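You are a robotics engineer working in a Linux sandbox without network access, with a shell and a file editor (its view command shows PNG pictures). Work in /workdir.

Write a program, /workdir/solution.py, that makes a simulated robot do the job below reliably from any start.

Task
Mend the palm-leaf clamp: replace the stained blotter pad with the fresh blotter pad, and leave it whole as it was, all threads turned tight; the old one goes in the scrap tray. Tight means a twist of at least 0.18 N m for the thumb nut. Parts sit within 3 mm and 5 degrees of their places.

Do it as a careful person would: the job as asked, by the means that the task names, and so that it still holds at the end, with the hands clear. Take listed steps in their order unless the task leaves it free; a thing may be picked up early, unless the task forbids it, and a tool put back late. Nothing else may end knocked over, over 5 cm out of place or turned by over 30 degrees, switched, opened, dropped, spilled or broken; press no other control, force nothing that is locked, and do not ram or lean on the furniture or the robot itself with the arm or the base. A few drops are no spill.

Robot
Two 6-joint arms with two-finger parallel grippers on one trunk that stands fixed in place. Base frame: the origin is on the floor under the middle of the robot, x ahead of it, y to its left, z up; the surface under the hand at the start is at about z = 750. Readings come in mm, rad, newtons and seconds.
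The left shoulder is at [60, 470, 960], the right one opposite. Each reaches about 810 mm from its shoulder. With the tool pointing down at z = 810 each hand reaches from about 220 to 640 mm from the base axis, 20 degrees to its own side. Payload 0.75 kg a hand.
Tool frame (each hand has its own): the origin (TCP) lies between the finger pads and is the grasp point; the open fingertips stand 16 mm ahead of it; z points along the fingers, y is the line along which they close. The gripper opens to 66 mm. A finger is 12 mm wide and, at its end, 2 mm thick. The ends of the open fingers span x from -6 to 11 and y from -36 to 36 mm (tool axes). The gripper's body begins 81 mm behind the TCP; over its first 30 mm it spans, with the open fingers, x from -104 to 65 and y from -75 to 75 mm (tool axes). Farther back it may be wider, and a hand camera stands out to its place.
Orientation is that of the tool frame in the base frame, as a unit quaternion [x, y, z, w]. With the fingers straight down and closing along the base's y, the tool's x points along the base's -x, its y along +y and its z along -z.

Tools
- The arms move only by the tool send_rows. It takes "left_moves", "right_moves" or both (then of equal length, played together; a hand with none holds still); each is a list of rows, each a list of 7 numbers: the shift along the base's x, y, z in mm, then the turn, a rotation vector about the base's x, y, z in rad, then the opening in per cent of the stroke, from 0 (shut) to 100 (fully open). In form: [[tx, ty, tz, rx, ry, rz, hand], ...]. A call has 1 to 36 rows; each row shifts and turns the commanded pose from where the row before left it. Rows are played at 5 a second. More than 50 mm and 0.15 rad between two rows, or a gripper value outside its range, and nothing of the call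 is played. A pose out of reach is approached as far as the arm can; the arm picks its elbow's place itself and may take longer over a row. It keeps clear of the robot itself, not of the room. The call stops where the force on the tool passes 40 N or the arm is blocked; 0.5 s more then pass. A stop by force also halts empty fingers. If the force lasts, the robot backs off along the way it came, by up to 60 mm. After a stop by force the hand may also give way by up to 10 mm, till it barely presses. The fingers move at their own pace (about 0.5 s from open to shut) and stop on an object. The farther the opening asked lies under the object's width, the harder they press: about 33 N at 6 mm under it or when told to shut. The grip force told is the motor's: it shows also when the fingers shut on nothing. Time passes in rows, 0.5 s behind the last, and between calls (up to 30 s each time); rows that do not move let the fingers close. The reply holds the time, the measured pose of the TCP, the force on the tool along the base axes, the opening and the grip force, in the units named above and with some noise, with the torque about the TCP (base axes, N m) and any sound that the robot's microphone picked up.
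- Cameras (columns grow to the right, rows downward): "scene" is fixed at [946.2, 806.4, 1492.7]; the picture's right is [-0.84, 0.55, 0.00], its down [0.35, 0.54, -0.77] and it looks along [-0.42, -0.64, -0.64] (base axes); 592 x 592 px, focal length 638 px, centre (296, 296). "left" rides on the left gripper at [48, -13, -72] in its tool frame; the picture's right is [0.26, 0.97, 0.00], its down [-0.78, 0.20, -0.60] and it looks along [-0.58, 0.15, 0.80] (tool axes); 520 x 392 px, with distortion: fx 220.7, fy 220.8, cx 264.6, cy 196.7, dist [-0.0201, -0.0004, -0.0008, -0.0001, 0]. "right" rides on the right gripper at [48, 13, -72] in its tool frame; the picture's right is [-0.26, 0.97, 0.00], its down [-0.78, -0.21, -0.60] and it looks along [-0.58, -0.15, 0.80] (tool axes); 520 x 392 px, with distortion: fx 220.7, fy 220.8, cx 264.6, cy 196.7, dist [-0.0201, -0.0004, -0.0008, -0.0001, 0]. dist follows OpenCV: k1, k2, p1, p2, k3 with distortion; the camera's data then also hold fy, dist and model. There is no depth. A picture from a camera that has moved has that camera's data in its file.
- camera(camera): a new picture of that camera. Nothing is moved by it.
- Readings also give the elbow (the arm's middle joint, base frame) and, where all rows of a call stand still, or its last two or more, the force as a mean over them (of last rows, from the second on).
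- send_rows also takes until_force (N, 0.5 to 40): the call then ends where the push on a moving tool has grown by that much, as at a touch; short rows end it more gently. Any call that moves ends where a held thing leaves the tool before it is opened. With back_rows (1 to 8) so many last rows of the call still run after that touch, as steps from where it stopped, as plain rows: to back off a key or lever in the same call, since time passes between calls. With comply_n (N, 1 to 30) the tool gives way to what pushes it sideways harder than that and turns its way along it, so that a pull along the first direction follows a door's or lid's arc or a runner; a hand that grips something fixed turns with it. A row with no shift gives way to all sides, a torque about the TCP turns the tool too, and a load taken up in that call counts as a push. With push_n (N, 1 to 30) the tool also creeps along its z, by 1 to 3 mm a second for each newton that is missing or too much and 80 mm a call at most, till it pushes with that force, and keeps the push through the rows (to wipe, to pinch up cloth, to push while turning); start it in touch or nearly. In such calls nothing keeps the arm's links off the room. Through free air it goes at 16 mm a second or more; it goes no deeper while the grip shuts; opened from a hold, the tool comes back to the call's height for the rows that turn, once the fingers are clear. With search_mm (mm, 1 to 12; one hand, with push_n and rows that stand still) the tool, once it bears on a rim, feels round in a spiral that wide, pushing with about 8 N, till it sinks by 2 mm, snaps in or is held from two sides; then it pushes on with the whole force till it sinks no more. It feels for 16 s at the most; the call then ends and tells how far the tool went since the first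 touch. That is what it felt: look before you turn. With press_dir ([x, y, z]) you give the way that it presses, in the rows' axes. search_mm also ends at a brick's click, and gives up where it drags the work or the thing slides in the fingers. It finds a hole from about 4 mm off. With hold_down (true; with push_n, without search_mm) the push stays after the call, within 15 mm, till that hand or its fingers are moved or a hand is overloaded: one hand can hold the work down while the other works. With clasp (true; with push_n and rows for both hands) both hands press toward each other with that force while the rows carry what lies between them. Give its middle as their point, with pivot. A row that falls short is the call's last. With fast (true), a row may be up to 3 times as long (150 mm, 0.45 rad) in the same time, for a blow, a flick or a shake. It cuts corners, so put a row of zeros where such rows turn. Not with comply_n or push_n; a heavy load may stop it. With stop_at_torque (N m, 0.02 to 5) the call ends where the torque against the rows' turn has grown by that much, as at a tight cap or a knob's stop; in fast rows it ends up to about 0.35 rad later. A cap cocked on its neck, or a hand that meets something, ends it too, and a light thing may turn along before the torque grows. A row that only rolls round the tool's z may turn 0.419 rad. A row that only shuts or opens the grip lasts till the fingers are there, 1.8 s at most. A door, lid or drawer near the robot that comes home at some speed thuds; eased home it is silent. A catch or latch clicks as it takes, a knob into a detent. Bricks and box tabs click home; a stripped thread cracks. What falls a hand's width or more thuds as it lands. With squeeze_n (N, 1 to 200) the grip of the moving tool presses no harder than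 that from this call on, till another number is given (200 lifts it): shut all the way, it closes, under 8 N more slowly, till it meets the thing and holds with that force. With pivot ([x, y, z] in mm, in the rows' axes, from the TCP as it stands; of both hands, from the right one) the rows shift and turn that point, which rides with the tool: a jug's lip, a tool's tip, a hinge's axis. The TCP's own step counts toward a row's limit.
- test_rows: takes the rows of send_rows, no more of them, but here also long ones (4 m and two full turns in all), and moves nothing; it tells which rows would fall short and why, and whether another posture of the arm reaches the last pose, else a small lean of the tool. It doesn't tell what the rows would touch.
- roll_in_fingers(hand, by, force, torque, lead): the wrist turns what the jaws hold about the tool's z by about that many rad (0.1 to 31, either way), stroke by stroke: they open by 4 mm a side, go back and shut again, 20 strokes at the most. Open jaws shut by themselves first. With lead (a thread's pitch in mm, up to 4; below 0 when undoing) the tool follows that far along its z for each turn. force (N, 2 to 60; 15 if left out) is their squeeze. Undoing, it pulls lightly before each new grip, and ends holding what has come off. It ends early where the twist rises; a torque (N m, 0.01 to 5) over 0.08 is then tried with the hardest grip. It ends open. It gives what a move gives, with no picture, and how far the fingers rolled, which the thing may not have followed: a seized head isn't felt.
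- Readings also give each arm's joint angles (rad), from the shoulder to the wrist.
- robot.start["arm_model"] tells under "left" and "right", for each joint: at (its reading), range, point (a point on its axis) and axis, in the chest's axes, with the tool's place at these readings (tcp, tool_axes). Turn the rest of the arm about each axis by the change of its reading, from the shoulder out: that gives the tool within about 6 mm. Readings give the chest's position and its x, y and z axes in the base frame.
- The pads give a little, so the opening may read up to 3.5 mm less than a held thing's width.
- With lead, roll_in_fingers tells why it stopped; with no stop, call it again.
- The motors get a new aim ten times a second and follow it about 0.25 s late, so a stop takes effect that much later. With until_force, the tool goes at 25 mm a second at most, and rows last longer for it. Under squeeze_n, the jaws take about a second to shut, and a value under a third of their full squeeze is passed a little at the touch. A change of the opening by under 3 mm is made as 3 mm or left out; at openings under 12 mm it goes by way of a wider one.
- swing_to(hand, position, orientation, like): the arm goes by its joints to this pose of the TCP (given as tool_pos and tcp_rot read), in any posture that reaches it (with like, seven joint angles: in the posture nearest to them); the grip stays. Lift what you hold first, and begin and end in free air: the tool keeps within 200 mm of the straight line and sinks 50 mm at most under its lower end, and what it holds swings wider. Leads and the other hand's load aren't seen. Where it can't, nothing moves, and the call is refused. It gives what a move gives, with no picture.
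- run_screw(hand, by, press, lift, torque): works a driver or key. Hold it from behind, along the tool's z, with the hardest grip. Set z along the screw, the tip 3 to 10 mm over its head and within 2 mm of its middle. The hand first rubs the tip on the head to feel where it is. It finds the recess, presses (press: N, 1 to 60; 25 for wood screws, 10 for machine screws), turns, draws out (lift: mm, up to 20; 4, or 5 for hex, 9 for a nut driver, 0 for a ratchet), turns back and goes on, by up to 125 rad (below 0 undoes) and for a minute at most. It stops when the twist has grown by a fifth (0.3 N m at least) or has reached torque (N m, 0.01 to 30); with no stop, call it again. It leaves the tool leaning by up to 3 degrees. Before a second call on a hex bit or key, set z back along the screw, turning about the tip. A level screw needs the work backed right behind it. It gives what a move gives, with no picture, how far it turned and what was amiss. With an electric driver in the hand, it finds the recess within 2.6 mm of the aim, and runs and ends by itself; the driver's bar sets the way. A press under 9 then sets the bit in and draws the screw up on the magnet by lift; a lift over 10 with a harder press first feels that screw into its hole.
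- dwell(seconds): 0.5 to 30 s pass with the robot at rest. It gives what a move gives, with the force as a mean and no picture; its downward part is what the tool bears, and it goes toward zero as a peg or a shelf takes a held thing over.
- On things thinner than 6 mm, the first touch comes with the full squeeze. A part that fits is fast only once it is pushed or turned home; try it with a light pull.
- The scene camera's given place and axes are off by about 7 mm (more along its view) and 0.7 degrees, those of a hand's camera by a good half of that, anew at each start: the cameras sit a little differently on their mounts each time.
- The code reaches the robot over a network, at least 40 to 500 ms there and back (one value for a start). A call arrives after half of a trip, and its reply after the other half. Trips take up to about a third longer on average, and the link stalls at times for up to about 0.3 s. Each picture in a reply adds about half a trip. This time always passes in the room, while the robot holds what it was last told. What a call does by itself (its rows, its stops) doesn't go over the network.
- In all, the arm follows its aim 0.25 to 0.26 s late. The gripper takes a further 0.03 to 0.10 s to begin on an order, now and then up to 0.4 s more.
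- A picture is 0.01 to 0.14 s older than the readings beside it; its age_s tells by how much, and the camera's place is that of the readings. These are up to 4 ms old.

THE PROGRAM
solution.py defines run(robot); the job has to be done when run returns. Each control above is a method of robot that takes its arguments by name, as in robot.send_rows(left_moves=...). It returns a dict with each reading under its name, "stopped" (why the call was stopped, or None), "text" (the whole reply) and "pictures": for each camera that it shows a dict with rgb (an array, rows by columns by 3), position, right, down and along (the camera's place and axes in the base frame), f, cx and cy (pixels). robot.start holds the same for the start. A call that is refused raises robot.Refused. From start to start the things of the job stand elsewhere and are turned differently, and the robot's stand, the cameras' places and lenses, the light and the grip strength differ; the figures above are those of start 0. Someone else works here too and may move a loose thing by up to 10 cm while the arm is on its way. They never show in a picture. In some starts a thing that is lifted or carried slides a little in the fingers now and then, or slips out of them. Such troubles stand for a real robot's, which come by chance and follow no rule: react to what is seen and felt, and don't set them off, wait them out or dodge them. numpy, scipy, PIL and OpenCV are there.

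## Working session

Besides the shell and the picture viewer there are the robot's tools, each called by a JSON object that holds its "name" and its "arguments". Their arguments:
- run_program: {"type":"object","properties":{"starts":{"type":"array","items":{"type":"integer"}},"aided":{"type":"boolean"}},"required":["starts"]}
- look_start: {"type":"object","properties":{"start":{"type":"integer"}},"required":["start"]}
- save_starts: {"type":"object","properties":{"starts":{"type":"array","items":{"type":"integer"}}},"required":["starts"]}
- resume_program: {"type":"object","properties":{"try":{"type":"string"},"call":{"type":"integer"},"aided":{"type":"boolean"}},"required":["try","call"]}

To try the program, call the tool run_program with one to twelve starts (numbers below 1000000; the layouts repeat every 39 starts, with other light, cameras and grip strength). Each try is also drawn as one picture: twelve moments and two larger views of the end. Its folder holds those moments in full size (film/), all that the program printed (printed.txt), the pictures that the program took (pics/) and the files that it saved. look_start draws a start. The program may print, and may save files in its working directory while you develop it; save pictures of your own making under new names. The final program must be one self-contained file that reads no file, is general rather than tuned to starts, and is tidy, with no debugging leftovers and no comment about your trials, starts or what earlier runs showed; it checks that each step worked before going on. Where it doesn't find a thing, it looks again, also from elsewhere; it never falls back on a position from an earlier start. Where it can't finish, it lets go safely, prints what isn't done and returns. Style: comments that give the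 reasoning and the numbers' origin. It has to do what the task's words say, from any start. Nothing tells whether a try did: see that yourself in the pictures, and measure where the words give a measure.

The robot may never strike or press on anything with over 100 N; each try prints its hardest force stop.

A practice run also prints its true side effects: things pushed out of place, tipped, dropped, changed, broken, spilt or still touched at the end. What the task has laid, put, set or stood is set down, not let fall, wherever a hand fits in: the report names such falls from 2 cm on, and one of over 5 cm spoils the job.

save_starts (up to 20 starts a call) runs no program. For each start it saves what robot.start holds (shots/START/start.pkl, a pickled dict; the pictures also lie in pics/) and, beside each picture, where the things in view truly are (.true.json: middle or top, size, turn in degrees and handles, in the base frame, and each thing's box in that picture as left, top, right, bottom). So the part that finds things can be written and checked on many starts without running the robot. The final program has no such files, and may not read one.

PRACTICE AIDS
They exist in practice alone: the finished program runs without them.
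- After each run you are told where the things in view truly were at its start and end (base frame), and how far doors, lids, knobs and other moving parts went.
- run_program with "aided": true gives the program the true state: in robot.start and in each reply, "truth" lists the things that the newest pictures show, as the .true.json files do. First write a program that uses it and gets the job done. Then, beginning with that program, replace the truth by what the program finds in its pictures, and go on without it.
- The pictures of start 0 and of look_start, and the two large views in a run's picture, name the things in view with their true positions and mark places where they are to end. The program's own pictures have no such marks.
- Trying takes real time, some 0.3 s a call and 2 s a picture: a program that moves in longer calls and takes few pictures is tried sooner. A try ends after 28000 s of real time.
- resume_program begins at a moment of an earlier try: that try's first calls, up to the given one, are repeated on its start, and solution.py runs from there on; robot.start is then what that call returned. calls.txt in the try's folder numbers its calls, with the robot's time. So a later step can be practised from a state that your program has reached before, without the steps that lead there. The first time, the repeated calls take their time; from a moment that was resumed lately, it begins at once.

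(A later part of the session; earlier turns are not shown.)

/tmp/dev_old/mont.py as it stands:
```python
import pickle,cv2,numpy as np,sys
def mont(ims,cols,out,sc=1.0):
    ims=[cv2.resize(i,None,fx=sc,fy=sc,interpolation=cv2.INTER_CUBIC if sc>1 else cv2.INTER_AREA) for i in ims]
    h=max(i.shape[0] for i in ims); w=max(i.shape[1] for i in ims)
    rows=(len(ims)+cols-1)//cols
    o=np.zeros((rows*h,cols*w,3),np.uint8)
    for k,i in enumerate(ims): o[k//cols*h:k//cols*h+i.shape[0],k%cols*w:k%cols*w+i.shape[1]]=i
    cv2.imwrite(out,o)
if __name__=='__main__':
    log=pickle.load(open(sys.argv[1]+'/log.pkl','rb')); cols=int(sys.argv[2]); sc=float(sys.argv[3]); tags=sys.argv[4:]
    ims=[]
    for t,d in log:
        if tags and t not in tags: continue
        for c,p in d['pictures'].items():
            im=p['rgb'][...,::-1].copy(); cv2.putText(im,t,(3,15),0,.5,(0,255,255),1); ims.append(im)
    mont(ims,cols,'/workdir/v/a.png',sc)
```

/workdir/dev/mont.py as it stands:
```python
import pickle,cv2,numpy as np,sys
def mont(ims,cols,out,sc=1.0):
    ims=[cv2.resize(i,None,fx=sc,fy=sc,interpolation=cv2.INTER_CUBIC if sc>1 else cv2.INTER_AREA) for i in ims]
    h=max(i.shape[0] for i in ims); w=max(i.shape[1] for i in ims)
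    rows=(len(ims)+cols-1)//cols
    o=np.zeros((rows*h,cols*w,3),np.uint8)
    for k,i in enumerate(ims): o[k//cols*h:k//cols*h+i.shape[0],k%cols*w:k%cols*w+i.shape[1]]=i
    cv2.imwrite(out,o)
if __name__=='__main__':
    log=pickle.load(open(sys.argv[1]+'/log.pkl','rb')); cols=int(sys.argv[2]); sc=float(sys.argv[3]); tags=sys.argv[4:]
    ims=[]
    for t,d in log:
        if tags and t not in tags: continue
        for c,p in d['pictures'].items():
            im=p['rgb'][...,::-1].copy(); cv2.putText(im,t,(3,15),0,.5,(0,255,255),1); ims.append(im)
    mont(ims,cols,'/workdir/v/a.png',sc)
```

```bash
cd /workdir && cat dev/p3_arm.py
```

```text
# ---------------------------------------------------------------- one arm

JOINTS = [0, 1, 3, 4, 5, 6]     # the third joint in the readings never moves
MATCHED = 0.72                  # the score of a true fit; one that has slid along a plate gets about 0.6
BLOCKED = 12.0                  # N upward; friction alone reads up to 5 on the way down
HELD_FAST = 9.0                 # N downward; friction alone reads up to 8 on the way up

# Points on the open hand in the tool frame, from its given measures.  Each row of the profile holds a z, and
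# there the x of the hand's back, the x of its front (with the camera) and the y of its outer side.
HAND_PROFILE = np.array([(-81, -104, 65, 75), (-70, -41, 65, 72), (-55, -30, 24, 66), (-25, -16, 18, 55),
                         (TIP, -6, 11, 36)])
HAND = np.array([(x, y, z) for z in np.linspace(-111, TIP, 26)
                 for back, front, outer in [[np.interp(z, HAND_PROFILE[:, 0], column) for column in HAND_PROFILE.T[1:]]]
                 for x in np.linspace(back, front, 9) for y in (-outer, -STROKE / 2, STROKE / 2, outer)])


def camera_pose(picture):
    axes = np.array([picture["right"], picture["down"], picture["along"]]).T
    return pose(Rotation.from_matrix(axes).as_matrix(), picture["position"])


class Lag:
    """What each joint lags behind its command: a sag, which changes with the hand's lever about the
    joint, and friction against its last motion.  A Kalman filter for each joint learns all three."""

    def __init__(self):
        self.numbers = np.array([[0.0, 0.018, 0.006, 0.0, 0.0, 0.0], np.zeros(6),
                                 [0.002, 0.013, 0.007, 0.0035, 0.005, 0.003]]).T
        self.doubt = np.array([np.diag([0.005, 0.02, 0.25 * friction]) ** 2 for friction in self.numbers[:, 2]])

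    @staticmethod
    def terms(lever, drag):
        return np.c_[np.ones(6), lever, -drag]

    def at(self, lever, drag):
        return (self.numbers * self.terms(lever, drag)).sum(1)

    def blur(self, distance):
        """What the model leaves out changes by about 0.002 rad over 200 mm."""
        self.doubt[:, 0, 0] += 0.002 ** 2 * (0.1 + distance / 200)

    def learn(self, lever, drag, miss, noise):
        terms = self.terms(lever, drag)
        spread = np.einsum("jab,jb->ja", self.doubt, terms)
        gain = spread / ((spread * terms).sum(1) + noise ** 2)[:, None]
        self.numbers += gain * np.clip(miss, -0.015, 0.015)[:, None]    # more is no friction, but a touch
        self.doubt -= gain[:, :, None] * spread[:, None, :]


class Arm:
    """Poses given to and by an arm are true ones: its readings, put right by what its camera saw."""

    def __init__(self, robot, name, placed):
        self.robot, self.name = robot, name
        self.placed = placed                        # the things on the table
        self.side = 1 if name == "left" else -1
        self.heading = -self.side * np.pi / 2       # its camera looks toward the other arm
        self.reply = start = robot.start
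        model, chest = start["arm_model"][name], np.array(start["chest position"])
        axes = np.array(model["axis"])[JOINTS]
        self.axes = axes / np.linalg.norm(axes, axis=1)[:, None]
        self.points = np.array(model["point"])[JOINTS] + chest
        self.zero, self.ranges = np.array(model["at"])[JOINTS], np.array(model["range"])[JOINTS]
        self.home = pose(Rotation.from_matrix(np.array(model["tool_axes"]).T).as_matrix(), model["tcp"] + chest)
        self.shoulder = self.points[1]
        self.given_mount = self.mount = inverse(self.home) @ camera_pose(start["pictures"][name])
        self.error, self.doubt = self.unseen()      # true less read joint angles; their covariance
        self.watched = None                         # the last pose seen, which self.doubt then also covers
        self.looked_from = self.home
        self.lag = Lag()
        self.drag = np.zeros(6)                     # which way each joint last moved, -1 to 1
        self.command = self.home
        self.adrift = True                          # self.command is only roughly known
        self.opening = STROKE
        self.held, self.hold = None, None           # the thing in the fingers and its pose in the tool frame

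    # ---- kinematics

    def forward(self, joints, jacobian=False):
        T, axes, points = np.eye(4), [], []
        for axis, point, angle in zip(self.axes, self.points, joints - self.zero):
            axes.append(T[:3, :3] @ axis)
            points.append(apply(T, point))
            R = rot(axis * angle)
            T = T @ pose(R, point - R @ point)
        T = T @ self.home
        if jacobian:
            return T, np.vstack([np.cross(axes, T[:3, 3] - np.array(points)).T, np.array(axes).T])
        return T

    def lever(self, joints):
        """The hand's level distance from each joint's axis, beyond that at the start, in metres."""
        return (self.forward(joints, True)[1][2] - self.forward(self.zero, True)[1][2]) / 1000

    def stretch(self, T):
        return np.linalg.norm(T[:3, 3] - WRIST * T[:3, 2] - self.shoulder)

    def solve(self, T, joints, limit=FULL_REACH):
        """Joint angles near the given ones for the pose, which is drawn in if it lies too far out."""
        arm = T[:3, 3] - WRIST * T[:3, 2] - self.shoulder
        T = pose(p=arm * min(0.0, limit / np.linalg.norm(arm) - 1)) @ T
        for _ in range(40):
            now, J = self.forward(joints, True)
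            step = np.linalg.solve(J, np.r_[T[:3, 3] - now[:3, 3], rotvec(T[:3, :3] @ now[:3, :3].T)])
            size = np.abs(step).max()
            joints = joints + step * min(1.0, 0.3 / (size + 1e-12))
            if size < 1e-5:
                break
        return joints

    def outward(self, point):
        return np.arctan2(*(point - self.shoulder)[1::-1])

    def roll(self, T):
        """The hand's heading, counted from the outward one; the wrist allows nearly a half turn either way."""
        return (np.arctan2(-T[0, 1], T[1, 1]) - self.outward(T[:3, 3]) + np.pi) % (2 * np.pi) - np.pi

    def stand_gap(self, T):
        """How far the hand at T may yet go toward the robot's stand.  The robot reckons that from its
        readings, and keeps 15 mm more where a lean along the stand brings the wider wrist down."""
        points = apply(self.forward(self.path([T], np.inf, self.zero)[-1] - self.error), HAND)
        return points[points[:, 2] < STAND[1], 0].min(initial=np.inf) - STAND[0] - 15 * (abs(T[1, 2]) > 0.26)

    def reaches(self, T, margin):
        """Whether the arm gets to the pose with its joints so far short of their limits."""
        if not LEAST_REACH - 15 < self.stretch(T) < FULL_REACH or abs(self.roll(T)) > 2.7:
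            return False
        joints = self.path([T], np.inf, self.zero)[-1]
        return np.all((np.abs(joints - self.ranges.mean(1)) < np.ptp(self.ranges, axis=1) / 2 - margin)[:5])

    def leaning(self, point, heading, ahead, most=0.7, reach=EASY_REACH):
        """The most upright hand pose at the point that is in easy reach, or None."""
        for lean in np.arange(0, most + 1e-6, 0.002):
            T = hand_pose(point, heading, lean, ahead)
            if self.stretch(T) <= reach:
                return T
        return None

    # ---- readings

    def reading(self):
        turn = Rotation.from_quat(self.reply[self.name + "_tcp_rot"])
        return pose(turn.as_matrix(), self.reply[self.name + "_tool_pos"])

    def read_joints(self, T=None):
        """The joint readings are rounded to 0.6 mm at the hand, so they are refined from the pose."""
        rounded = np.array(self.reply[self.name + "_joint angles"])[JOINTS]
        return self.solve(self.reading() if T is None else T, rounded, np.inf)

    def joints(self):
        return self.read_joints() + self.error

    def tool(self):
        return self.forward(self.joints())

    def miss(self, T):
        """How far the hand is from the pose: to the side, and upward."""
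        x, y, z = self.tool()[:3, 3] - T[:3, 3]
        return np.hypot(x, y), z

    def gap(self):
        return self.reply[self.name + "_finger_gap"]

    def push(self):
        return self.reply[self.name + "_ft_force"][2]

    def torque(self):
        return self.reply[self.name + "_moment"][2]

    def held_pose(self):
        return self.tool() @ self.hold

    def grips(self, thing):
        return thing.narrowest() - 4.5 < self.gap() < thing.width + 2       # the pads give up to 3.5 mm

    # ---- motion

    def send(self, poses, **options):
        """Play commanded poses, one row each unless a row would be too long."""
        rows = []
        for T in poses:
            shift, turn = T[:3, 3] - self.command[:3, 3], rotvec(T[:3, :3] @ self.command[:3, :3].T)
            rolls = np.linalg.norm(shift) < 1.0 and np.linalg.norm(np.cross(turn, T[:3, 2])) < 0.005
            count = int(max(np.linalg.norm(shift) / 48, np.linalg.norm(turn) / (0.41 if rolls else 0.145))) + 1
            # The robot plays a row to 0.1 mm and 0.01 degrees, so the command is tracked in those steps.
            shift, turn = np.round(shift / count, 1), np.radians(np.round(np.degrees(turn / count), 2))
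            rows += [[*shift.tolist(), *turn.tolist(), 100 * self.opening / STROKE]] * count
            self.command = pose(rot(count * turn) @ self.command[:3, :3], self.command[:3, 3] + count * shift)
        for first in range(0, len(rows), 36):
            self.reply = self.robot.send_rows(**{self.name + "_moves": rows[first:first + 36]}, **options)
            if self.reply["stopped"]:
                self.command, self.adrift = self.reading(), True
                raise Mishap(f"the {self.name} arm was stopped ({self.reply['stopped']})")

    def astray(self, what):
        """The robot may have cut a command short without a word, and that spoils what was learnt since."""
        self.lag, self.adrift = Lag(), True
        return Mishap(what)

    def lead(self, joints, drag):
        """The command under which the joints come to rest at these true angles."""
        return self.forward(joints - self.error - self.lag.at(self.lever(joints), drag))

    def follow(self, path, noise=None, settle=False):
        """Go through true joint angles.  With a noise, the way should be free, and the miss at the end
        is learnt from.  To settle, the lead for friction is taken out again, or the joints creep on."""
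        start, last, run, poses = self.tool(), self.joints(), np.zeros(6), []
        for joints in path:
            step, last = joints - last, joints
            run = np.where(step * run >= 0, run + step, step)
            self.drag = np.clip(self.drag + step / 0.002, -1, 1)
            poses.append(self.lead(joints, self.drag))
        self.send(poses + [poses[-1], self.lead(last, 0.3 * self.drag)] * settle)
        self.lag.blur(apart(start, self.tool())[0])
        if noise and self.push() > BLOCKED:
            raise Mishap(f"something is in the way of the {self.name} hand")
        if noise and not self.adrift:
            aside, above = self.miss(self.forward(last))
            if aside > 12 or abs(above) > 22:       # friction makes up to 8 mm, and 17 in height at full stretch
                raise self.astray(f"the {self.name} hand doesn't get where it is sent")
            # A joint that went under 0.009 rad one way may still be stuck.
            self.lag.learn(self.lever(last), self.drag, self.joints() - last, np.where(np.abs(run) > 0.009, noise, 1))
        if settle:
            self.drag *= 0.3

    def path(self, poses, step, joints):
        """Joint angles along straight lines from the given ones through the poses."""
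        path, A = [], self.forward(joints)
        for B in poses:
            distance, angle = apart(A, B)
            count = int(max(distance / step, angle / 0.125)) + 1
            for k in range(1, count + 1):
                joints = self.solve(between(A, B, k / count), joints)
                path.append(joints)
            A = B
        return path

    def move(self, *poses, step=30.0, touch=False):
        self.follow(self.path(poses, step, self.joints()), None if touch else 0.005)

    def rise(self, height, step=10.0, touch=False):
        self.move(raised(self.tool(), height), step=step, touch=touch)

    def come_down(self, T, further=0.0, touch=False):
        """Back off upward, come down to the pose and go further down without a halt.  Every joint
        arrives from the same side each time, so the miss repeats, to 0.002 rad, and can be learnt away."""
        joints = self.solve(T, self.joints())
        rate = np.linalg.solve(self.forward(joints, True)[1], [0, 0, -1.0, 0, 0, 0])
        way = np.where(np.abs(rate) > 4e-4, np.sign(rate), 1.0)
        back = way * np.maximum(12 * np.abs(rate), [0.008, 0.014, 0.014, 0.012, 0.012, 0.012])
        path = [joints - share * back for share in (1.3, 1.3, 1.3, 1.0, 0.7, 0.45, 0.2, 0.0)]
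        if further:
            path += self.path([raised(T, -further)], 2.0, joints)
        self.follow(path, None if touch else 0.002, settle=True)

    def aim(self, T, within):
        """Come down to the pose until the arm hits it.  Gives the miss to the side that is left."""
        for _ in range(5):
            self.come_down(T)
            aside, above = self.miss(T)
            if aside < within and abs(above) < 1.5:
                break
        return aside

    def sweep(self, poses):
        """Turn on the spot, from the first pose through the others.  Joints that have nothing to do in
        this are left in the middle of their friction, where they neither creep nor push the work."""
        joints, commands = self.solve(poses[0], self.joints()), []
        for T in poses[1:]:
            before, joints = joints, self.solve(T, joints)
            self.drag = np.sign(joints - before) * (np.abs(joints - before) > 5e-4)
            commands.append(self.lead(joints, self.drag))
        self.send(commands)

    def wipe(self, shift):
        """From just over a thing, press on it and pull it along.  The robot itself keeps up the push,
        and so changes the command's height."""
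        start, height = self.command, self.reading()[2, 3]
        self.adrift = True
        self.send([start] * 8 + [pose(p=share * shift) @ start for share in np.linspace(0, 1, 25)],
                  push_n=4, press_dir=[0, 0, -1])
        self.command = raised(self.command, self.reading()[2, 3] - height)

    def relax(self):
        """Stop pressing, and stay."""
        self.drag *= 0.3
        self.send([self.lead(self.joints(), self.drag)])

    def swing(self, T):
        """Only a swing, which needs free air, sets the commanded pose to a known one."""
        joints = self.solve(T, self.joints())
        T = self.lead(joints, np.zeros(6))
        self.reply = self.robot.swing_to(hand=self.name, position=T[:3, 3].tolist(),
                                         orientation=Rotation.from_matrix(T[:3, :3]).as_quat().tolist(),
                                         like=np.insert(joints - self.error, 2, 0.0).tolist())
        if self.reply["stopped"]:
            self.command = self.reading()
            raise Mishap(f"the {self.name} arm was stopped ({self.reply['stopped']})")
        self.command, self.adrift = T, False

    def fingers(self, opening):
        self.opening = float(np.clip(opening, 0, STROKE))
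        self.send([self.command])

    def grip(self, thing):
        """Shut on the thing with the full force, which comes 6 mm under its width."""
        self.fingers(thing.narrowest() - 11)
        if not self.grips(thing):
            raise Mishap(f"the fingers shut to {self.gap():.1f} mm instead of on the {thing.name}")

    def release(self, thing):
        """Open only a little while the fingers are down among other things."""
        self.relax()
        self.fingers(thing.width + 22)
        self.held = None

    def withdraw(self):
        self.rise(45)
        if self.opening < STROKE:
            self.fingers(STROKE)

    # ---- sight

    def unseen(self):
        """The joints' errors before anything is seen: they turn the hand by degrees, but shift it by a few mm only."""
        joints = self.solve(hand_pose((400, 100 * self.side, TABLE + 100), self.heading), self.zero)
        shifts = self.forward(joints, True)[1][:3] / np.array([[5.0], [5.0], [2.5]])
        return np.zeros(6), np.linalg.inv(np.eye(6) / 0.04 ** 2 + shifts.T @ shifts)

    def view(self, picture=None):
        picture = picture or self.robot.camera(camera=self.name)["pictures"][self.name]
        view = View(picture, self.read_joints(camera_pose(picture) @ inverse(self.given_mount)), self.gap())
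        for side in (-1, 1):
            view.cover(apply(inverse(self.mount), (FINGER_HULL + (0, view.gap / 2, 0)) * (1, side, 1)))
        return view

    def camera(self, view):
        return self.forward(view.joints + self.error) @ self.mount

    def expect(self, thing, guess, view, still):
        """The covariance of the joint errors and of the thing's pose, before it is looked for at the guess."""
        doubt = np.zeros((12, 12))
        doubt[:6, :6] = self.doubt[:6, :6]
        height = 4.0 if isinstance(thing, Nut) else 25 if thing.askew else 0.1      # a nut's height on its thread is open
        tilt = 0.2 if thing.askew else 0.001
        doubt[6:, 6:] = np.diag([20, 20, height, tilt, tilt, 0.2]) ** 2
        doubt[6:9, 6:9] = guess[:3, :3].T @ doubt[6:9, 6:9] @ guess[:3, :3]
        if still and self.watched is thing.pose:
            doubt = self.doubt.copy()
        elif still:     # the other arm saw it, and this one takes over that arm's measure of the table
            doubt[6:, 6:] = np.diag([2, 2, 0.1, 0.001, 0.001, 0.01]) ** 2
        # The errors change with the posture, by about 0.001 rad over 100 mm or a quarter turn.
        distance, angle = apart(self.forward(view.joints), self.looked_from)
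        doubt[:6, :6] += np.eye(6) * 0.001 ** 2 * (0.2 + distance / 100 + angle / 1.5)
        if thing.askew:     # lying anyhow, it tells nothing about the arm
            doubt[:6, :6] = 1e-12 * np.eye(6)
        return doubt

    def guesses(self, thing, view, around, radius, turn):
        """Poses to begin a fit from.  A thing that has fallen may lie on any of the others."""
        count = 0 if isinstance(thing, Nut) else int(turn / 0.06)
        yaws = (np.pi / 2 if thing.pose is None else yaw_of(thing.pose)) + 0.06 * np.arange(-count, count + 1)
        if not thing.askew:     # a mostly hidden thing gives no patch, so its last pose is tried as well
            patches = candidates(view, self.camera(view), thing, thing.rest, around, radius, yaws)
            return [guess for _, guess in patches] + [thing.pose] * (thing.pose is not None)
        others = self.others(thing)
        levels = {5 * round((other.pose[2, 3] + other.face()[4]) / 5)
                  for other in others if not isinstance(other, (Nut, Tray))}
        levels |= {TABLE, TABLE + 25} if isinstance(thing, Plate) else {TABLE}      # a plate may lean
        patches = [patch for level in levels
                   for patch in candidates(view, self.camera(view), thing, level, around, radius, yaws)]
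        patches.sort(key=lambda patch: -patch[0] - thing.could_be_seen(patch[1], self.camera(view)[:3, 3], others))
        return [thing.pose] + [raised(P @ attitude, P[2, 3] - thing.foot(P @ attitude))
                               for _, P in patches[:3] for attitude in thing.attitudes()]

    def others(self, thing):
        return [other for other in self.placed if other is not thing and other.pose is not None]

    def taken(self, thing, T):
        """Whether another of its kind lies at T: in a glare, even the stained pad looks white."""
        return any(np.all(np.abs(other.middle() - apply(T, thing.height / 2 * UP)) < (20, 20, 0.7 * thing.height))
                   for other in self.others(thing) + [thing.twin] if type(other) is type(thing))

    def locate(self, thing, radius=15.0, turn=0.12, still=False, view=None, around=None):
        """Look for the thing within the radius of where it was.  That it lies flat at a known
        height also tells how the hand truly stands, and if it has lain still since it was
        last seen, so does its shift in the picture: a Kalman filter on joint errors and pose."""
        view = view or self.view()
        if self.held:
            view.cover(apply(inverse(self.mount) @ self.hold, self.held.hull()))
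        if thing.askew and thing.twin:
            view.cover(apply(inverse(self.camera(view)) @ thing.twin.pose, thing.twin.hull()))
        sightings = []
        for guess in self.guesses(thing, view, thing.pose[:2, 3] if around is None else around, radius, turn):
            origin = thing.pose if still else guess
            prior = np.linalg.inv(self.expect(thing, origin, view, still))

            def place(x):
                return inverse(self.forward(view.joints + self.error + x[:6]) @ self.mount) @ origin @ twist(x[6:])

            x = np.r_[np.zeros(6), untwist(inverse(origin) @ guess)]
            expected = x if thing.pose is None or thing.askew else np.r_[x[:6], untwist(inverse(origin) @ thing.pose)]
            x, information, score = match(view, thing, place, x, prior, expected)
            T = origin @ twist(x[6:])
            if thing.askew and score > MATCHED:     # with height and tilt open, a fair fit may be a false one
                vague = np.diag(np.linalg.inv(information[6:, 6:]))[:3].max() > 3.0 ** 2
                possible = thing.could_be_seen(T, self.camera(view)[:3, 3], self.others(thing))
                score -= 0.11 + 0.12 * vague + 0.15 * (not possible)
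            if score > MATCHED and x @ prior @ x < 200 and not self.taken(thing, T):
                sightings.append((score, T, x[:6], information))
                if not thing.askew or guess is thing.pose and score > 0.8 and radius < 20:
                    break
        if sightings:
            _, T, error, information = max(sightings, key=lambda sighting: sighting[0])
            thing.pose = T if T[2, 2] < np.cos(0.05) else flat(*T[:3, 3], yaw_of(T))
            if not thing.askew:
                self.error = self.error + error
                self.doubt, self.watched = np.linalg.inv(information), thing.pose
                self.looked_from = self.forward(view.joints)
        return bool(sightings)

    def check_hold(self):
        """See how the held thing sits in the fingers: it may slide in them, and pitch about the pads.
        Tells whether it was made out."""
        thing = self.held
        if not self.grips(thing):
            raise Mishap(f"the {thing.name} has left the fingers")
        nut = isinstance(thing, Nut)
        prior = np.diag(1 / np.array([6, 6, 2, 0.02, 0.02, 0.001] if nut else [10, 1.5, 3, 0.02, 0.08, 0.015]) ** 2)
        view, pads, fits = self.view(), pose(self.hold[:3, :3], (0, 0, TIP - 4)), []
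        for sag, pitch in ((0, 0), (4, 0), (0, -0.12), (0, 0.12), (0, -0.25), (0, 0.25)):
            def hold(x):
                return pads @ twist(x + (0, 0, -sag, 0, pitch, 0)) @ inverse(pads) @ self.hold

            x, _, score = match(view, thing, lambda x: inverse(self.mount) @ hold(x), np.zeros(6), prior, np.zeros(6))
            fits.append((score - 0.005 * sag - 0.2 * abs(pitch), hold(x)))
            if fits[-1][0] > 0.88:
                break
        score, best = max(fits, key=lambda f: f[0])
        if score > MATCHED:
            self.hold = best
        return score > MATCHED
```

```bash
cd /workdir && cat dev/p1_geo.py | sed -n 1,60p; grep -n "def nut_height" -A8 dev/p2_vis.py; cat dev/tl.py; ls runs | tail -20
```

```text
"""Mend the palm-leaf clamp: swap its stained blotter pad for the fresh one.

The two thumb nuts come off, the plates above the stained pad go onto a pile, the
stained pad goes into the scrap tray, and the clamp is built up again round the
fresh pad.  What only the other arm can reach is passed on by way of the table.

Two things make this hard.  The hand is not where the motors say, so every grip
and every fit is aimed with the hand's own camera, by fitting the known shape of
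the thing to the edges in the picture.  And the joints are soft and sticky, so the
commands are led by a model of sag and friction that is learnt as the arm moves.

Lengths are in mm and angles in rad; poses are 4 x 4 matrices in the base frame.
"""
import cv2
import numpy as np
from scipy.spatial.transform import Rotation

TABLE = 750.0

# The clamp: a bed with two posts, on which plates with two holes are stacked.
LENGTH = 250.0              # of every plate
BED = (290.0, 70.0, 15.0)
POST_AT = 65.0              # posts and holes lie this far either side of the middle
POST_TOP = 93.0             # over the table
POST_RADIUS, POST_FLAT = 3.0, 2.2     # radii of a post and of its top within the chamfer
HOLE_RADIUS = 4.2
NUT_RADIUS, NUT_HEIGHT, BORE_RADIUS = 13.8, 16.0, 2.8
COLLAR_RADIUS, COLLAR_HEIGHT = 8.7, 6.0       # the nut is a disc on a collar
PITCH = 1.0                 # of the thread
THREAD_TURNS = 5.5          # from tight to free
TRAY = (290.0, 100.0, 22.0)
TRAY_FLOOR = 4.0

# The hand and the arm.
STROKE = 66.0               # the gripper's full opening
TIP = 16.6                  # the fingertips stand this far ahead of the TCP
NUT_DEPTH = 11.0            # a nut is turned about the point this far ahead of the TCP, 5 mm under its top
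WRIST = 199.7               # from the wrist's centre to the TCP
FULL_REACH = 596.0          # shoulder to wrist; at 606 the elbow is straight
EASY_REACH = 578.0          # beyond this the nearly straight arm is hard to steer
LEAST_REACH = 280.0         # at 257 the elbow folds no further
STAND = (165.0, TABLE + 112)    # the robot keeps its hands off its own stand, so far forward and so high
UP = np.array([0.0, 0.0, 1.0])


class Mishap(Exception):
    """A step went wrong in a way that is worth another go."""


class Failure(Exception):
    """The job can't be finished."""


# ---------------------------------------------------------------- geometry

def rot(vector):
    return cv2.Rodrigues(np.array(vector, float))[0]


def rotvec(R):
223:    def nut_height(self, nut):
224-        return TABLE + self.top() + PITCH * np.clip(nut.turns, 0, THREAD_TURNS)
225-
226-    def place_parts(self):
227-        """Give what is on the clamp the poses that follow from the clamp's own."""
228-        z = BED[2]
229-        for plate in self.plates:
230-            plate.pose, z = self.at(0, 0, z), z + plate.height
231-        for nut in self.nuts:
"""tl.py RUN a b: tool pose (read) at each picture of a run"""
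import sys,glob,json,numpy as np
run='/workdir/runs/'+sys.argv[1]; a,b=int(sys.argv[2]),int(sys.argv[3])
fs=[f for f in sorted(glob.glob(run+'/pics/*.json'),key=lambda f:int(f.split('/')[-1].split('_')[0])) if not f.split('/')[-1].startswith('000') and 'true' not in f]
calls=[(int(l.split()[0]),float(l.split()[1])) for l in open(run+'/calls.txt') if l.strip().endswith('camera')]
calls=calls[len(calls)-len(fs):]
for (c,t),f in zip(calls,fs):
    if not a<=c<=b: continue
    d=json.load(open(f)); s=1 if 'left' in f else -1
    R=np.array([d['right'],d['down'],d['along']]).T
    M=np.array([[.26*s,.97,0],[-.78,.2*s,-.6],[-.58,.15*s,.8]]).T
    T=R@np.linalg.inv(M); p=np.array(d['position'])-T@np.array([48,-13*s,-72])
    head=np.degrees(np.arctan2(-T[0,1],T[1,1])); lean=np.degrees(np.arccos(np.clip(-T[2,2]/np.linalg.norm(T[:,2]),-1,1)))
    print(f"{c}{'L' if s>0 else 'R'} {p[0]:.0f},{p[1]:.0f},{p[2]:.0f} h{head:.0f} l{lean:.0f}",end=' | ')
print()
043_start2358
043_start2362
043_start2369
043_start2372
043_start2378
044_start3900
044_start3901
044_start3902
044_start3904
044_start3911
044_start3912
044_start3914
044_start3919
044_start3922
044_start3926
044_start3930
044_start3936
045_start3912
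046_start3912
047_start3912
```

```bash
cd /workdir && cat runs/044_start3901/printed.txt; grep -n -i "stop" runs/044_start3901/calls.txt | cut -c1-250 | head; wc -l runs/044_start3901/calls.txt; sed -n 1,5p runs/044_start3901/calls.txt | cut -c1-300; ls runs/044_start3901
```

```text
Trying again: the right nut isn't where it was.
Trying again: the left nut doesn't take its thread.
Trying again: the left arm was stopped (stopped in row 12 (left hand): the force on the tool passed its limit at 40 N (the readings are from after the stop); the commanded pose is now the measured one).
1117 runs/044_start3901/calls.txt
1 1.7 s swing_to
2 1.9 s camera
3 3.4 s swing_to
4 3.6 s camera
5 5.1 s swing_to
calls.txt
film
film.png
pics
printed.txt
solution.py
```

```bash
cd /workdir && cat dev/pics.py; python dev/tl.py 044_start3901 640 960 | fold -w 200
```

```text
"""pics.py RUN cols scale [call numbers...] -> v/a.png (pictures of a run, labelled by camera-call number)"""
import sys,glob,cv2,re
sys.path.insert(0,'/workdir/dev')
from mont import mont
run=sorted(glob.glob('/workdir/runs/'+sys.argv[1]+'*'))[0]; cols=int(sys.argv[2]); sc=float(sys.argv[3]); want=[int(a) for a in sys.argv[4:]]
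fs=[f for f in sorted(glob.glob(run+'/pics/*.png'),key=lambda f:int(f.split('/')[-1].split('_')[0])) if not f.split('/')[-1].startswith('000')]
calls=[int(l.split()[0]) for l in open(run+'/calls.txt') if l.strip().endswith('camera')]
calls=calls[len(calls)-len(fs):] if len(calls)>=len(fs) else calls
ims=[]
for c,f in zip(calls,fs):
    if want and c not in want: continue
    im=cv2.imread(f); cv2.putText(im,f'{c} {f.split("_")[-1][0]}',(3,18),0,.6,(0,255,255),2); ims.append(im)
mont(ims,cols,'/workdir/v/a.png',sc)
641L 459,134,879 h-89 l5 | 646L 461,133,864 h-88 l5 | 648L 461,133,878 h-89 l5 | 652L 458,134,859 h-89 l5 | 654L 458,134,845 h-89 l5 | 658L 458,135,888 h-89 l5 | 660L 457,178,898 h1 l1 | 662L 458,179,
870 h1 l1 | 664L 290,125,824 h-89 l0 | 666L 290,124,777 h-88 l0 | 668L 290,124,770 h-88 l1 | 671L 289,124,803 h-88 l1 | 673L 458,181,884 h1 l0 | 684L 456,179,882 h1 l0 | 695L 456,179,883 h2 l1 | 709L 
457,178,883 h1 l1 | 721L 456,179,884 h1 l1 | 732L 456,180,883 h1 l1 | 744L 457,180,883 h2 l1 | 750L 458,180,884 h1 l1 | 764L 456,179,883 h1 l1 | 776L 463,177,929 h-178 l0 | 778L 477,177,912 h-141 l14 
| 780L 478,178,867 h-141 l15 | 782L 478,176,861 h-141 l14 | 785L 478,176,886 h-141 l15 | 787L 288,119,797 h-89 l31 | 794L 289,120,817 h-89 l31 | 795L 289,119,818 h-89 l31 | 797L 292,133,828 h-88 l34 |
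 799L 291,133,780 h-88 l33 | 801L 292,132,775 h-88 l34 | 804L 293,131,821 h-88 l34 | 806L 289,119,796 h-89 l27 | 813L 288,116,815 h-88 l27 | 814L 288,116,816 h-88 l27 | 816L 287,125,822 h-88 l0 | 818L
 289,124,777 h-88 l1 | 820L 288,128,771 h-89 l0 | 822L 291,125,771 h-88 l0 | 824L 289,125,770 h-88 l1 | 827L 289,124,804 h-88 l1 | 829L 290,122,797 h-88 l1 | 836L 291,123,816 h-89 l0 | 837L 291,123,81
6 h-89 l0 | 839L 456,178,899 h2 l0 | 841L 457,179,868 h2 l0 | 843L 289,123,822 h-89 l1 | 845L 292,125,778 h-88 l1 | 847L 290,126,771 h-88 l0 | 849L 291,124,770 h-88 l1 | 852L 291,123,804 h-88 l1 | 854
L 458,182,884 h2 l0 | 864L 458,180,864 h1 l1 | 866L 456,180,861 h1 l1 | 872L 456,181,861 h1 l0 | 878L 455,181,861 h1 l0 | 884L 456,181,860 h2 l0 | 890L 455,181,860 h1 l0 | 896L 456,181,861 h1 l0 | 898
L 456,182,860 h1 l0 | 904L 456,180,861 h1 l1 | 911L 457,180,860 h1 l1 | 918L 456,180,860 h2 l1 | 924L 456,180,859 h2 l1 | 933L 457,180,859 h-113 l1 | 937L 456,51,898 h-0 l2 | 939L 456,51,869 h-0 l2 | 
941L 290,89,822 h-89 l3 | 943L 290,90,776 h-89 l2 | 945L 289,90,770 h-88 l2 | 948L 288,90,799 h-88 l2 | 950L 456,51,882 h-0 l2 | 958L 459,47,940 h-0 l3 | 
```

View /workdir/runs/044_start3901/film.png

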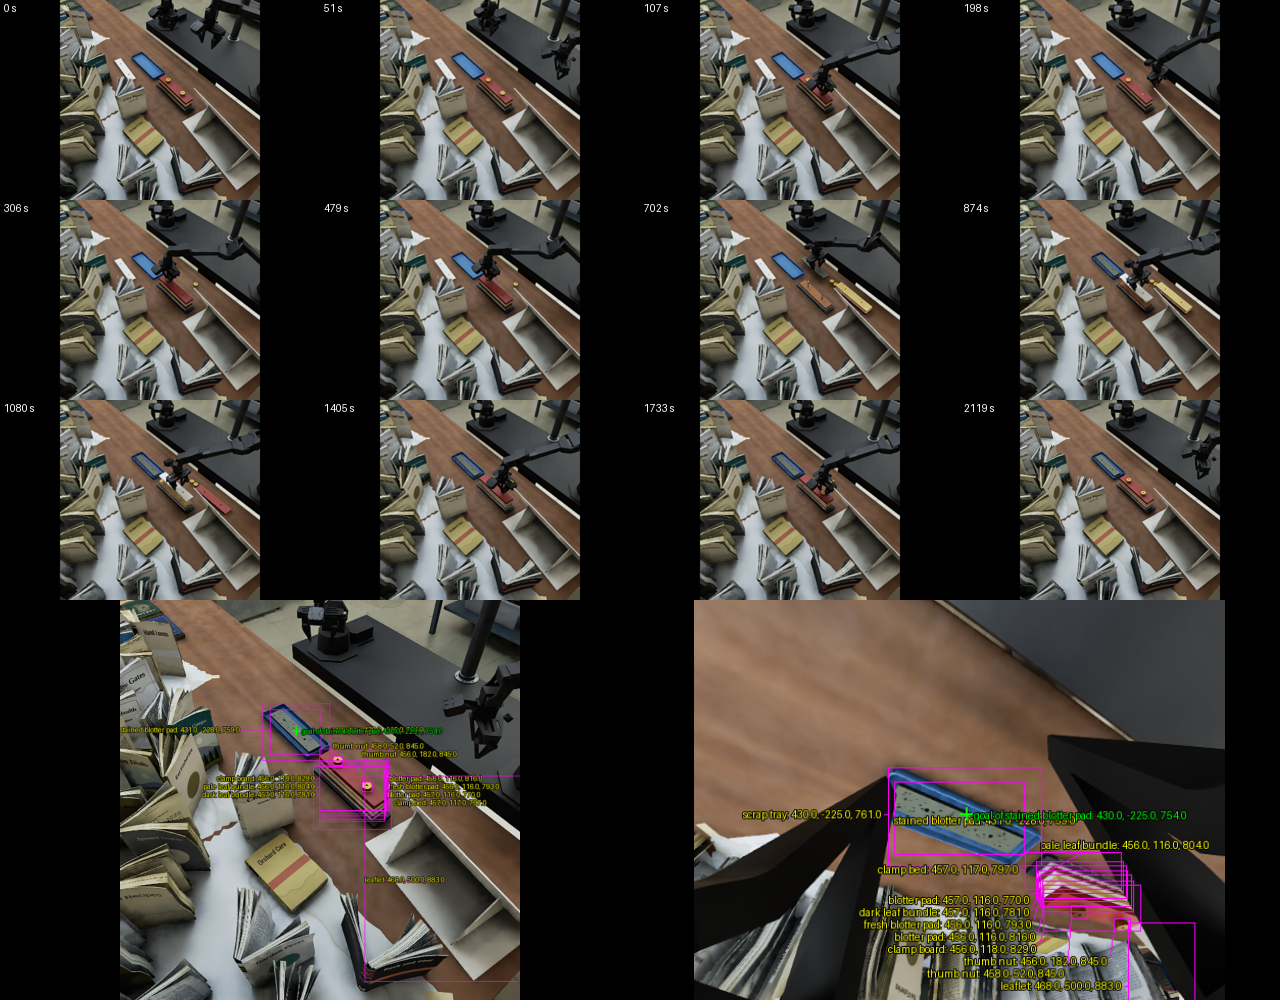

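```bash
cd /workdir && python dev/pics.py 044_start3901 3 0.8 660 662 671 673 684 721 764 776 778 841 852 854 && sed -n 660,700p runs/044_start3901/calls.txt | tr '\n' ';'
```

```text
660 1245.1 s camera;661 1248.4 s send_rows;662 1248.6 s camera;663 1255.0 s send_rows;664 1255.3 s camera;665 1258.4 s send_rows;666 1258.6 s camera;667 1262.2 s send_rows;668 1262.5 s camera;669 1264.0 s send_rows;670 1266.2 s send_rows;671 1266.5 s camera;672 1271.6 s send_rows;673 1271.9 s camera;674 1274.8 s send_rows;675 1278.6 s send_rows;676 1282.6 s send_rows;677 1283.5 s send_rows;678 1284.5 s send_rows;679 1285.5 s send_rows;680 1286.4 s send_rows;681 1287.4 s send_rows;682 1288.4 s send_rows;683 1294.8 s send_rows;684 1295.0 s camera;685 1298.0 s send_rows;686 1301.8 s send_rows;687 1306.2 s send_rows;688 1307.2 s send_rows;689 1308.1 s send_rows;690 1309.1 s send_rows;691 1310.0 s send_rows;692 1311.0 s send_rows;693 1312.0 s send_rows;694 1318.4 s send_rows;695 1318.6 s camera;696 1321.7 s send_rows;697 1324.4 s send_rows;698 1327.2 s send_rows;699 1330.0 s send_rows;700 1333.8 s send_rows;
```

View /workdir/v/a.png

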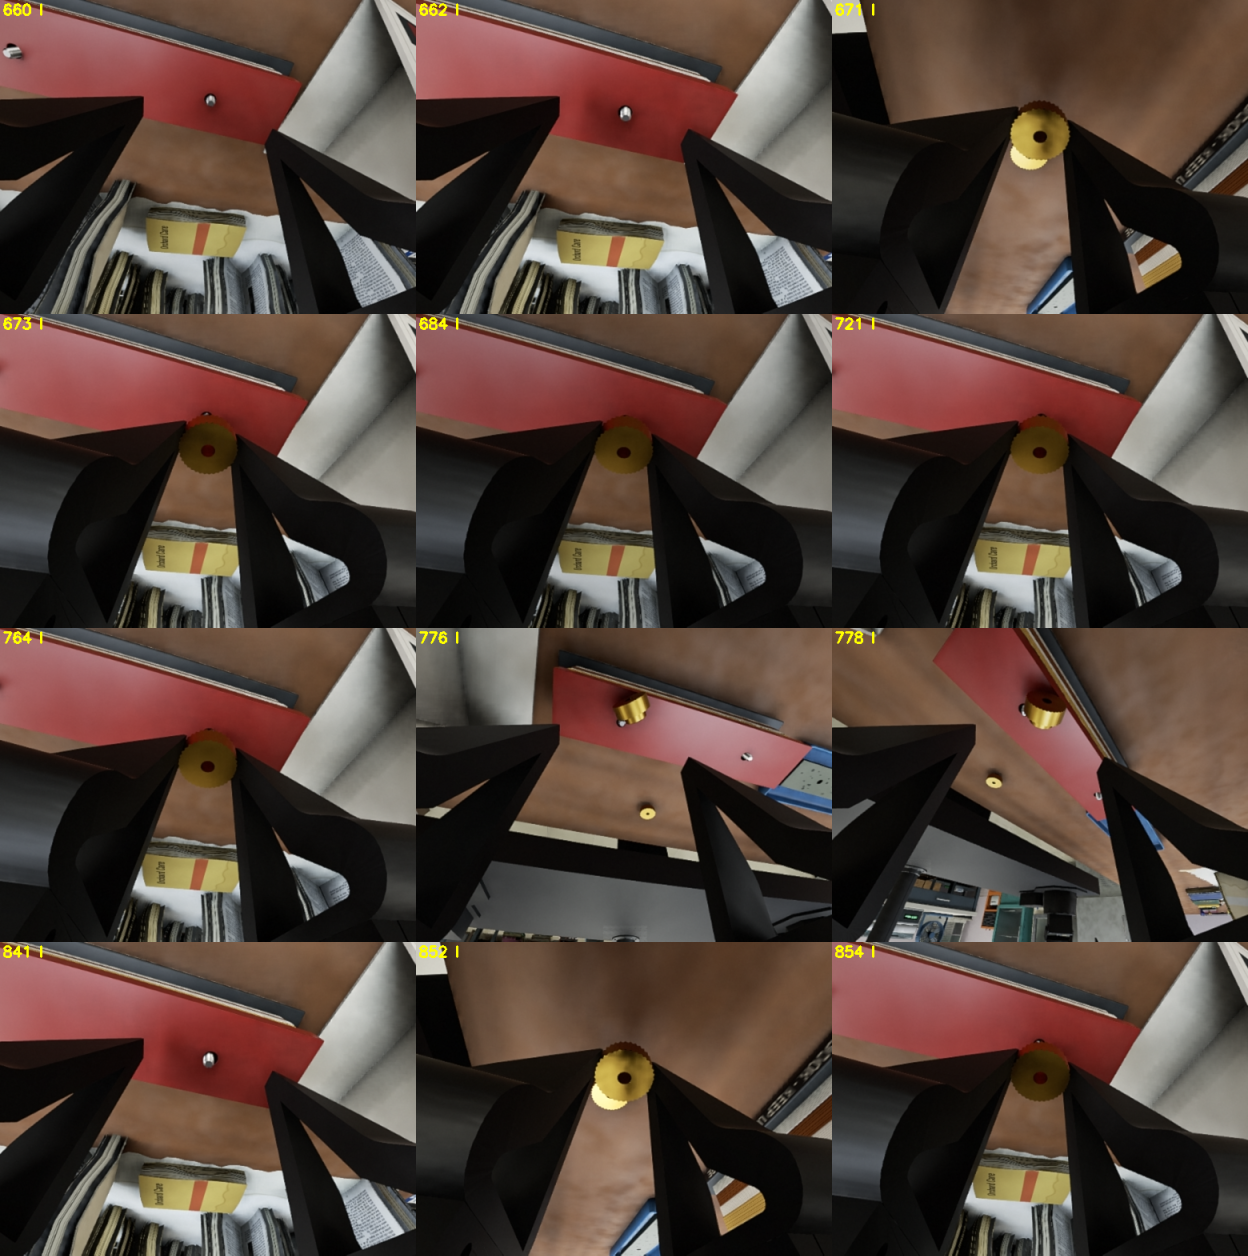

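```bash
cd /workdir && sed -n 948,975p runs/044_start3901/calls.txt | tr '\n' ';'; echo; python dev/tl.py 044_start3901 948 1117 | fold -w 200; python dev/pics.py 044_start3901 3 0.8 939 948 950 958 960 962 964 966 968 970 972
```

```text
948 1799.9 s camera;949 1805.7 s send_rows;950 1805.9 s camera;951 1808.8 s send_rows;952 1811.6 s send_rows;953 1814.4 s send_rows;954 1817.4 s send_rows;955 1818.4 s send_rows;956 1820.0 s send_rows;957 1822.2 s send_rows;958 1822.5 s camera;959 1827.8 s send_rows;960 1828.8 s swing_to;961 1830.6 s send_rows;962 1830.9 s camera;963 1832.7 s send_rows;964 1833.0 s camera;965 1835.9 s send_rows;966 1836.1 s camera;967 1839.9 s send_rows;968 1840.2 s camera;969 1841.7 s send_rows;970 1845.1 s send_rows;971 1846.7 s send_rows;972 1850.1 s send_rows;973 1850.3 s camera;974 1853.4 s send_rows;975 1853.6 s camera;
948L 288,90,799 h-88 l2 | 950L 456,51,882 h-0 l2 | 958L 459,47,940 h-0 l3 | 962L 457,52,906 h-0 l2 | 964L 457,52,915 h-0 l2 | 966L 455,53,867 h-0 l2 | 968L 456,52,862 h-0 l2 | 973L 457,51,865 h-0 l2 |
 975L 458,51,861 h-0 l2 | 980L 457,52,865 h-0 l2 | 982L 456,52,864 h-0 l2 | 987L 458,51,863 h-0 l2 | 989L 456,51,860 h-0 l2 | 994L 457,51,863 h-0 l2 | 996L 456,51,862 h-0 l2 | 1001L 458,51,863 h-0 l2 
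| 1003L 455,51,860 h-0 l2 | 1008L 458,51,863 h-0 l2 | 1010L 457,51,861 h-0 l2 | 1015L 458,52,862 h-0 l2 | 1020L 457,52,862 h-0 l2 | 1022L 456,53,860 h-0 l2 | 1024L 456,51,863 h-0 l2 | 1026L 456,51,860
 h-0 l2 | 1031L 456,52,861 h-0 l2 | 1036L 458,51,862 h-0 l2 | 1038L 456,51,861 h-0 l2 | 1044L 457,52,860 h-0 l2 | 1049L 458,52,861 h-0 l2 | 1051L 456,51,860 h-0 l2 | 1056L 457,52,859 h-0 l2 | 1058L 45
6,52,857 h-0 l2 | 1063L 457,53,861 h-0 l2 | 1065L 457,52,860 h-0 l2 | 1070L 457,53,859 h-0 l2 | 1075L 458,53,859 h-0 l2 | 1080L 457,52,859 h-0 l2 | 1085L 457,52,859 h-0 l2 | 1090L 457,52,859 h-0 l2 | 
1096L 456,52,859 h-0 l2 | 1102L 456,53,859 h-0 l2 | 1104L 456,52,858 h-0 l2 | 1112L 457,52,858 h-46 l3 | 1116L 397,146,957 h1 l1 | 
```

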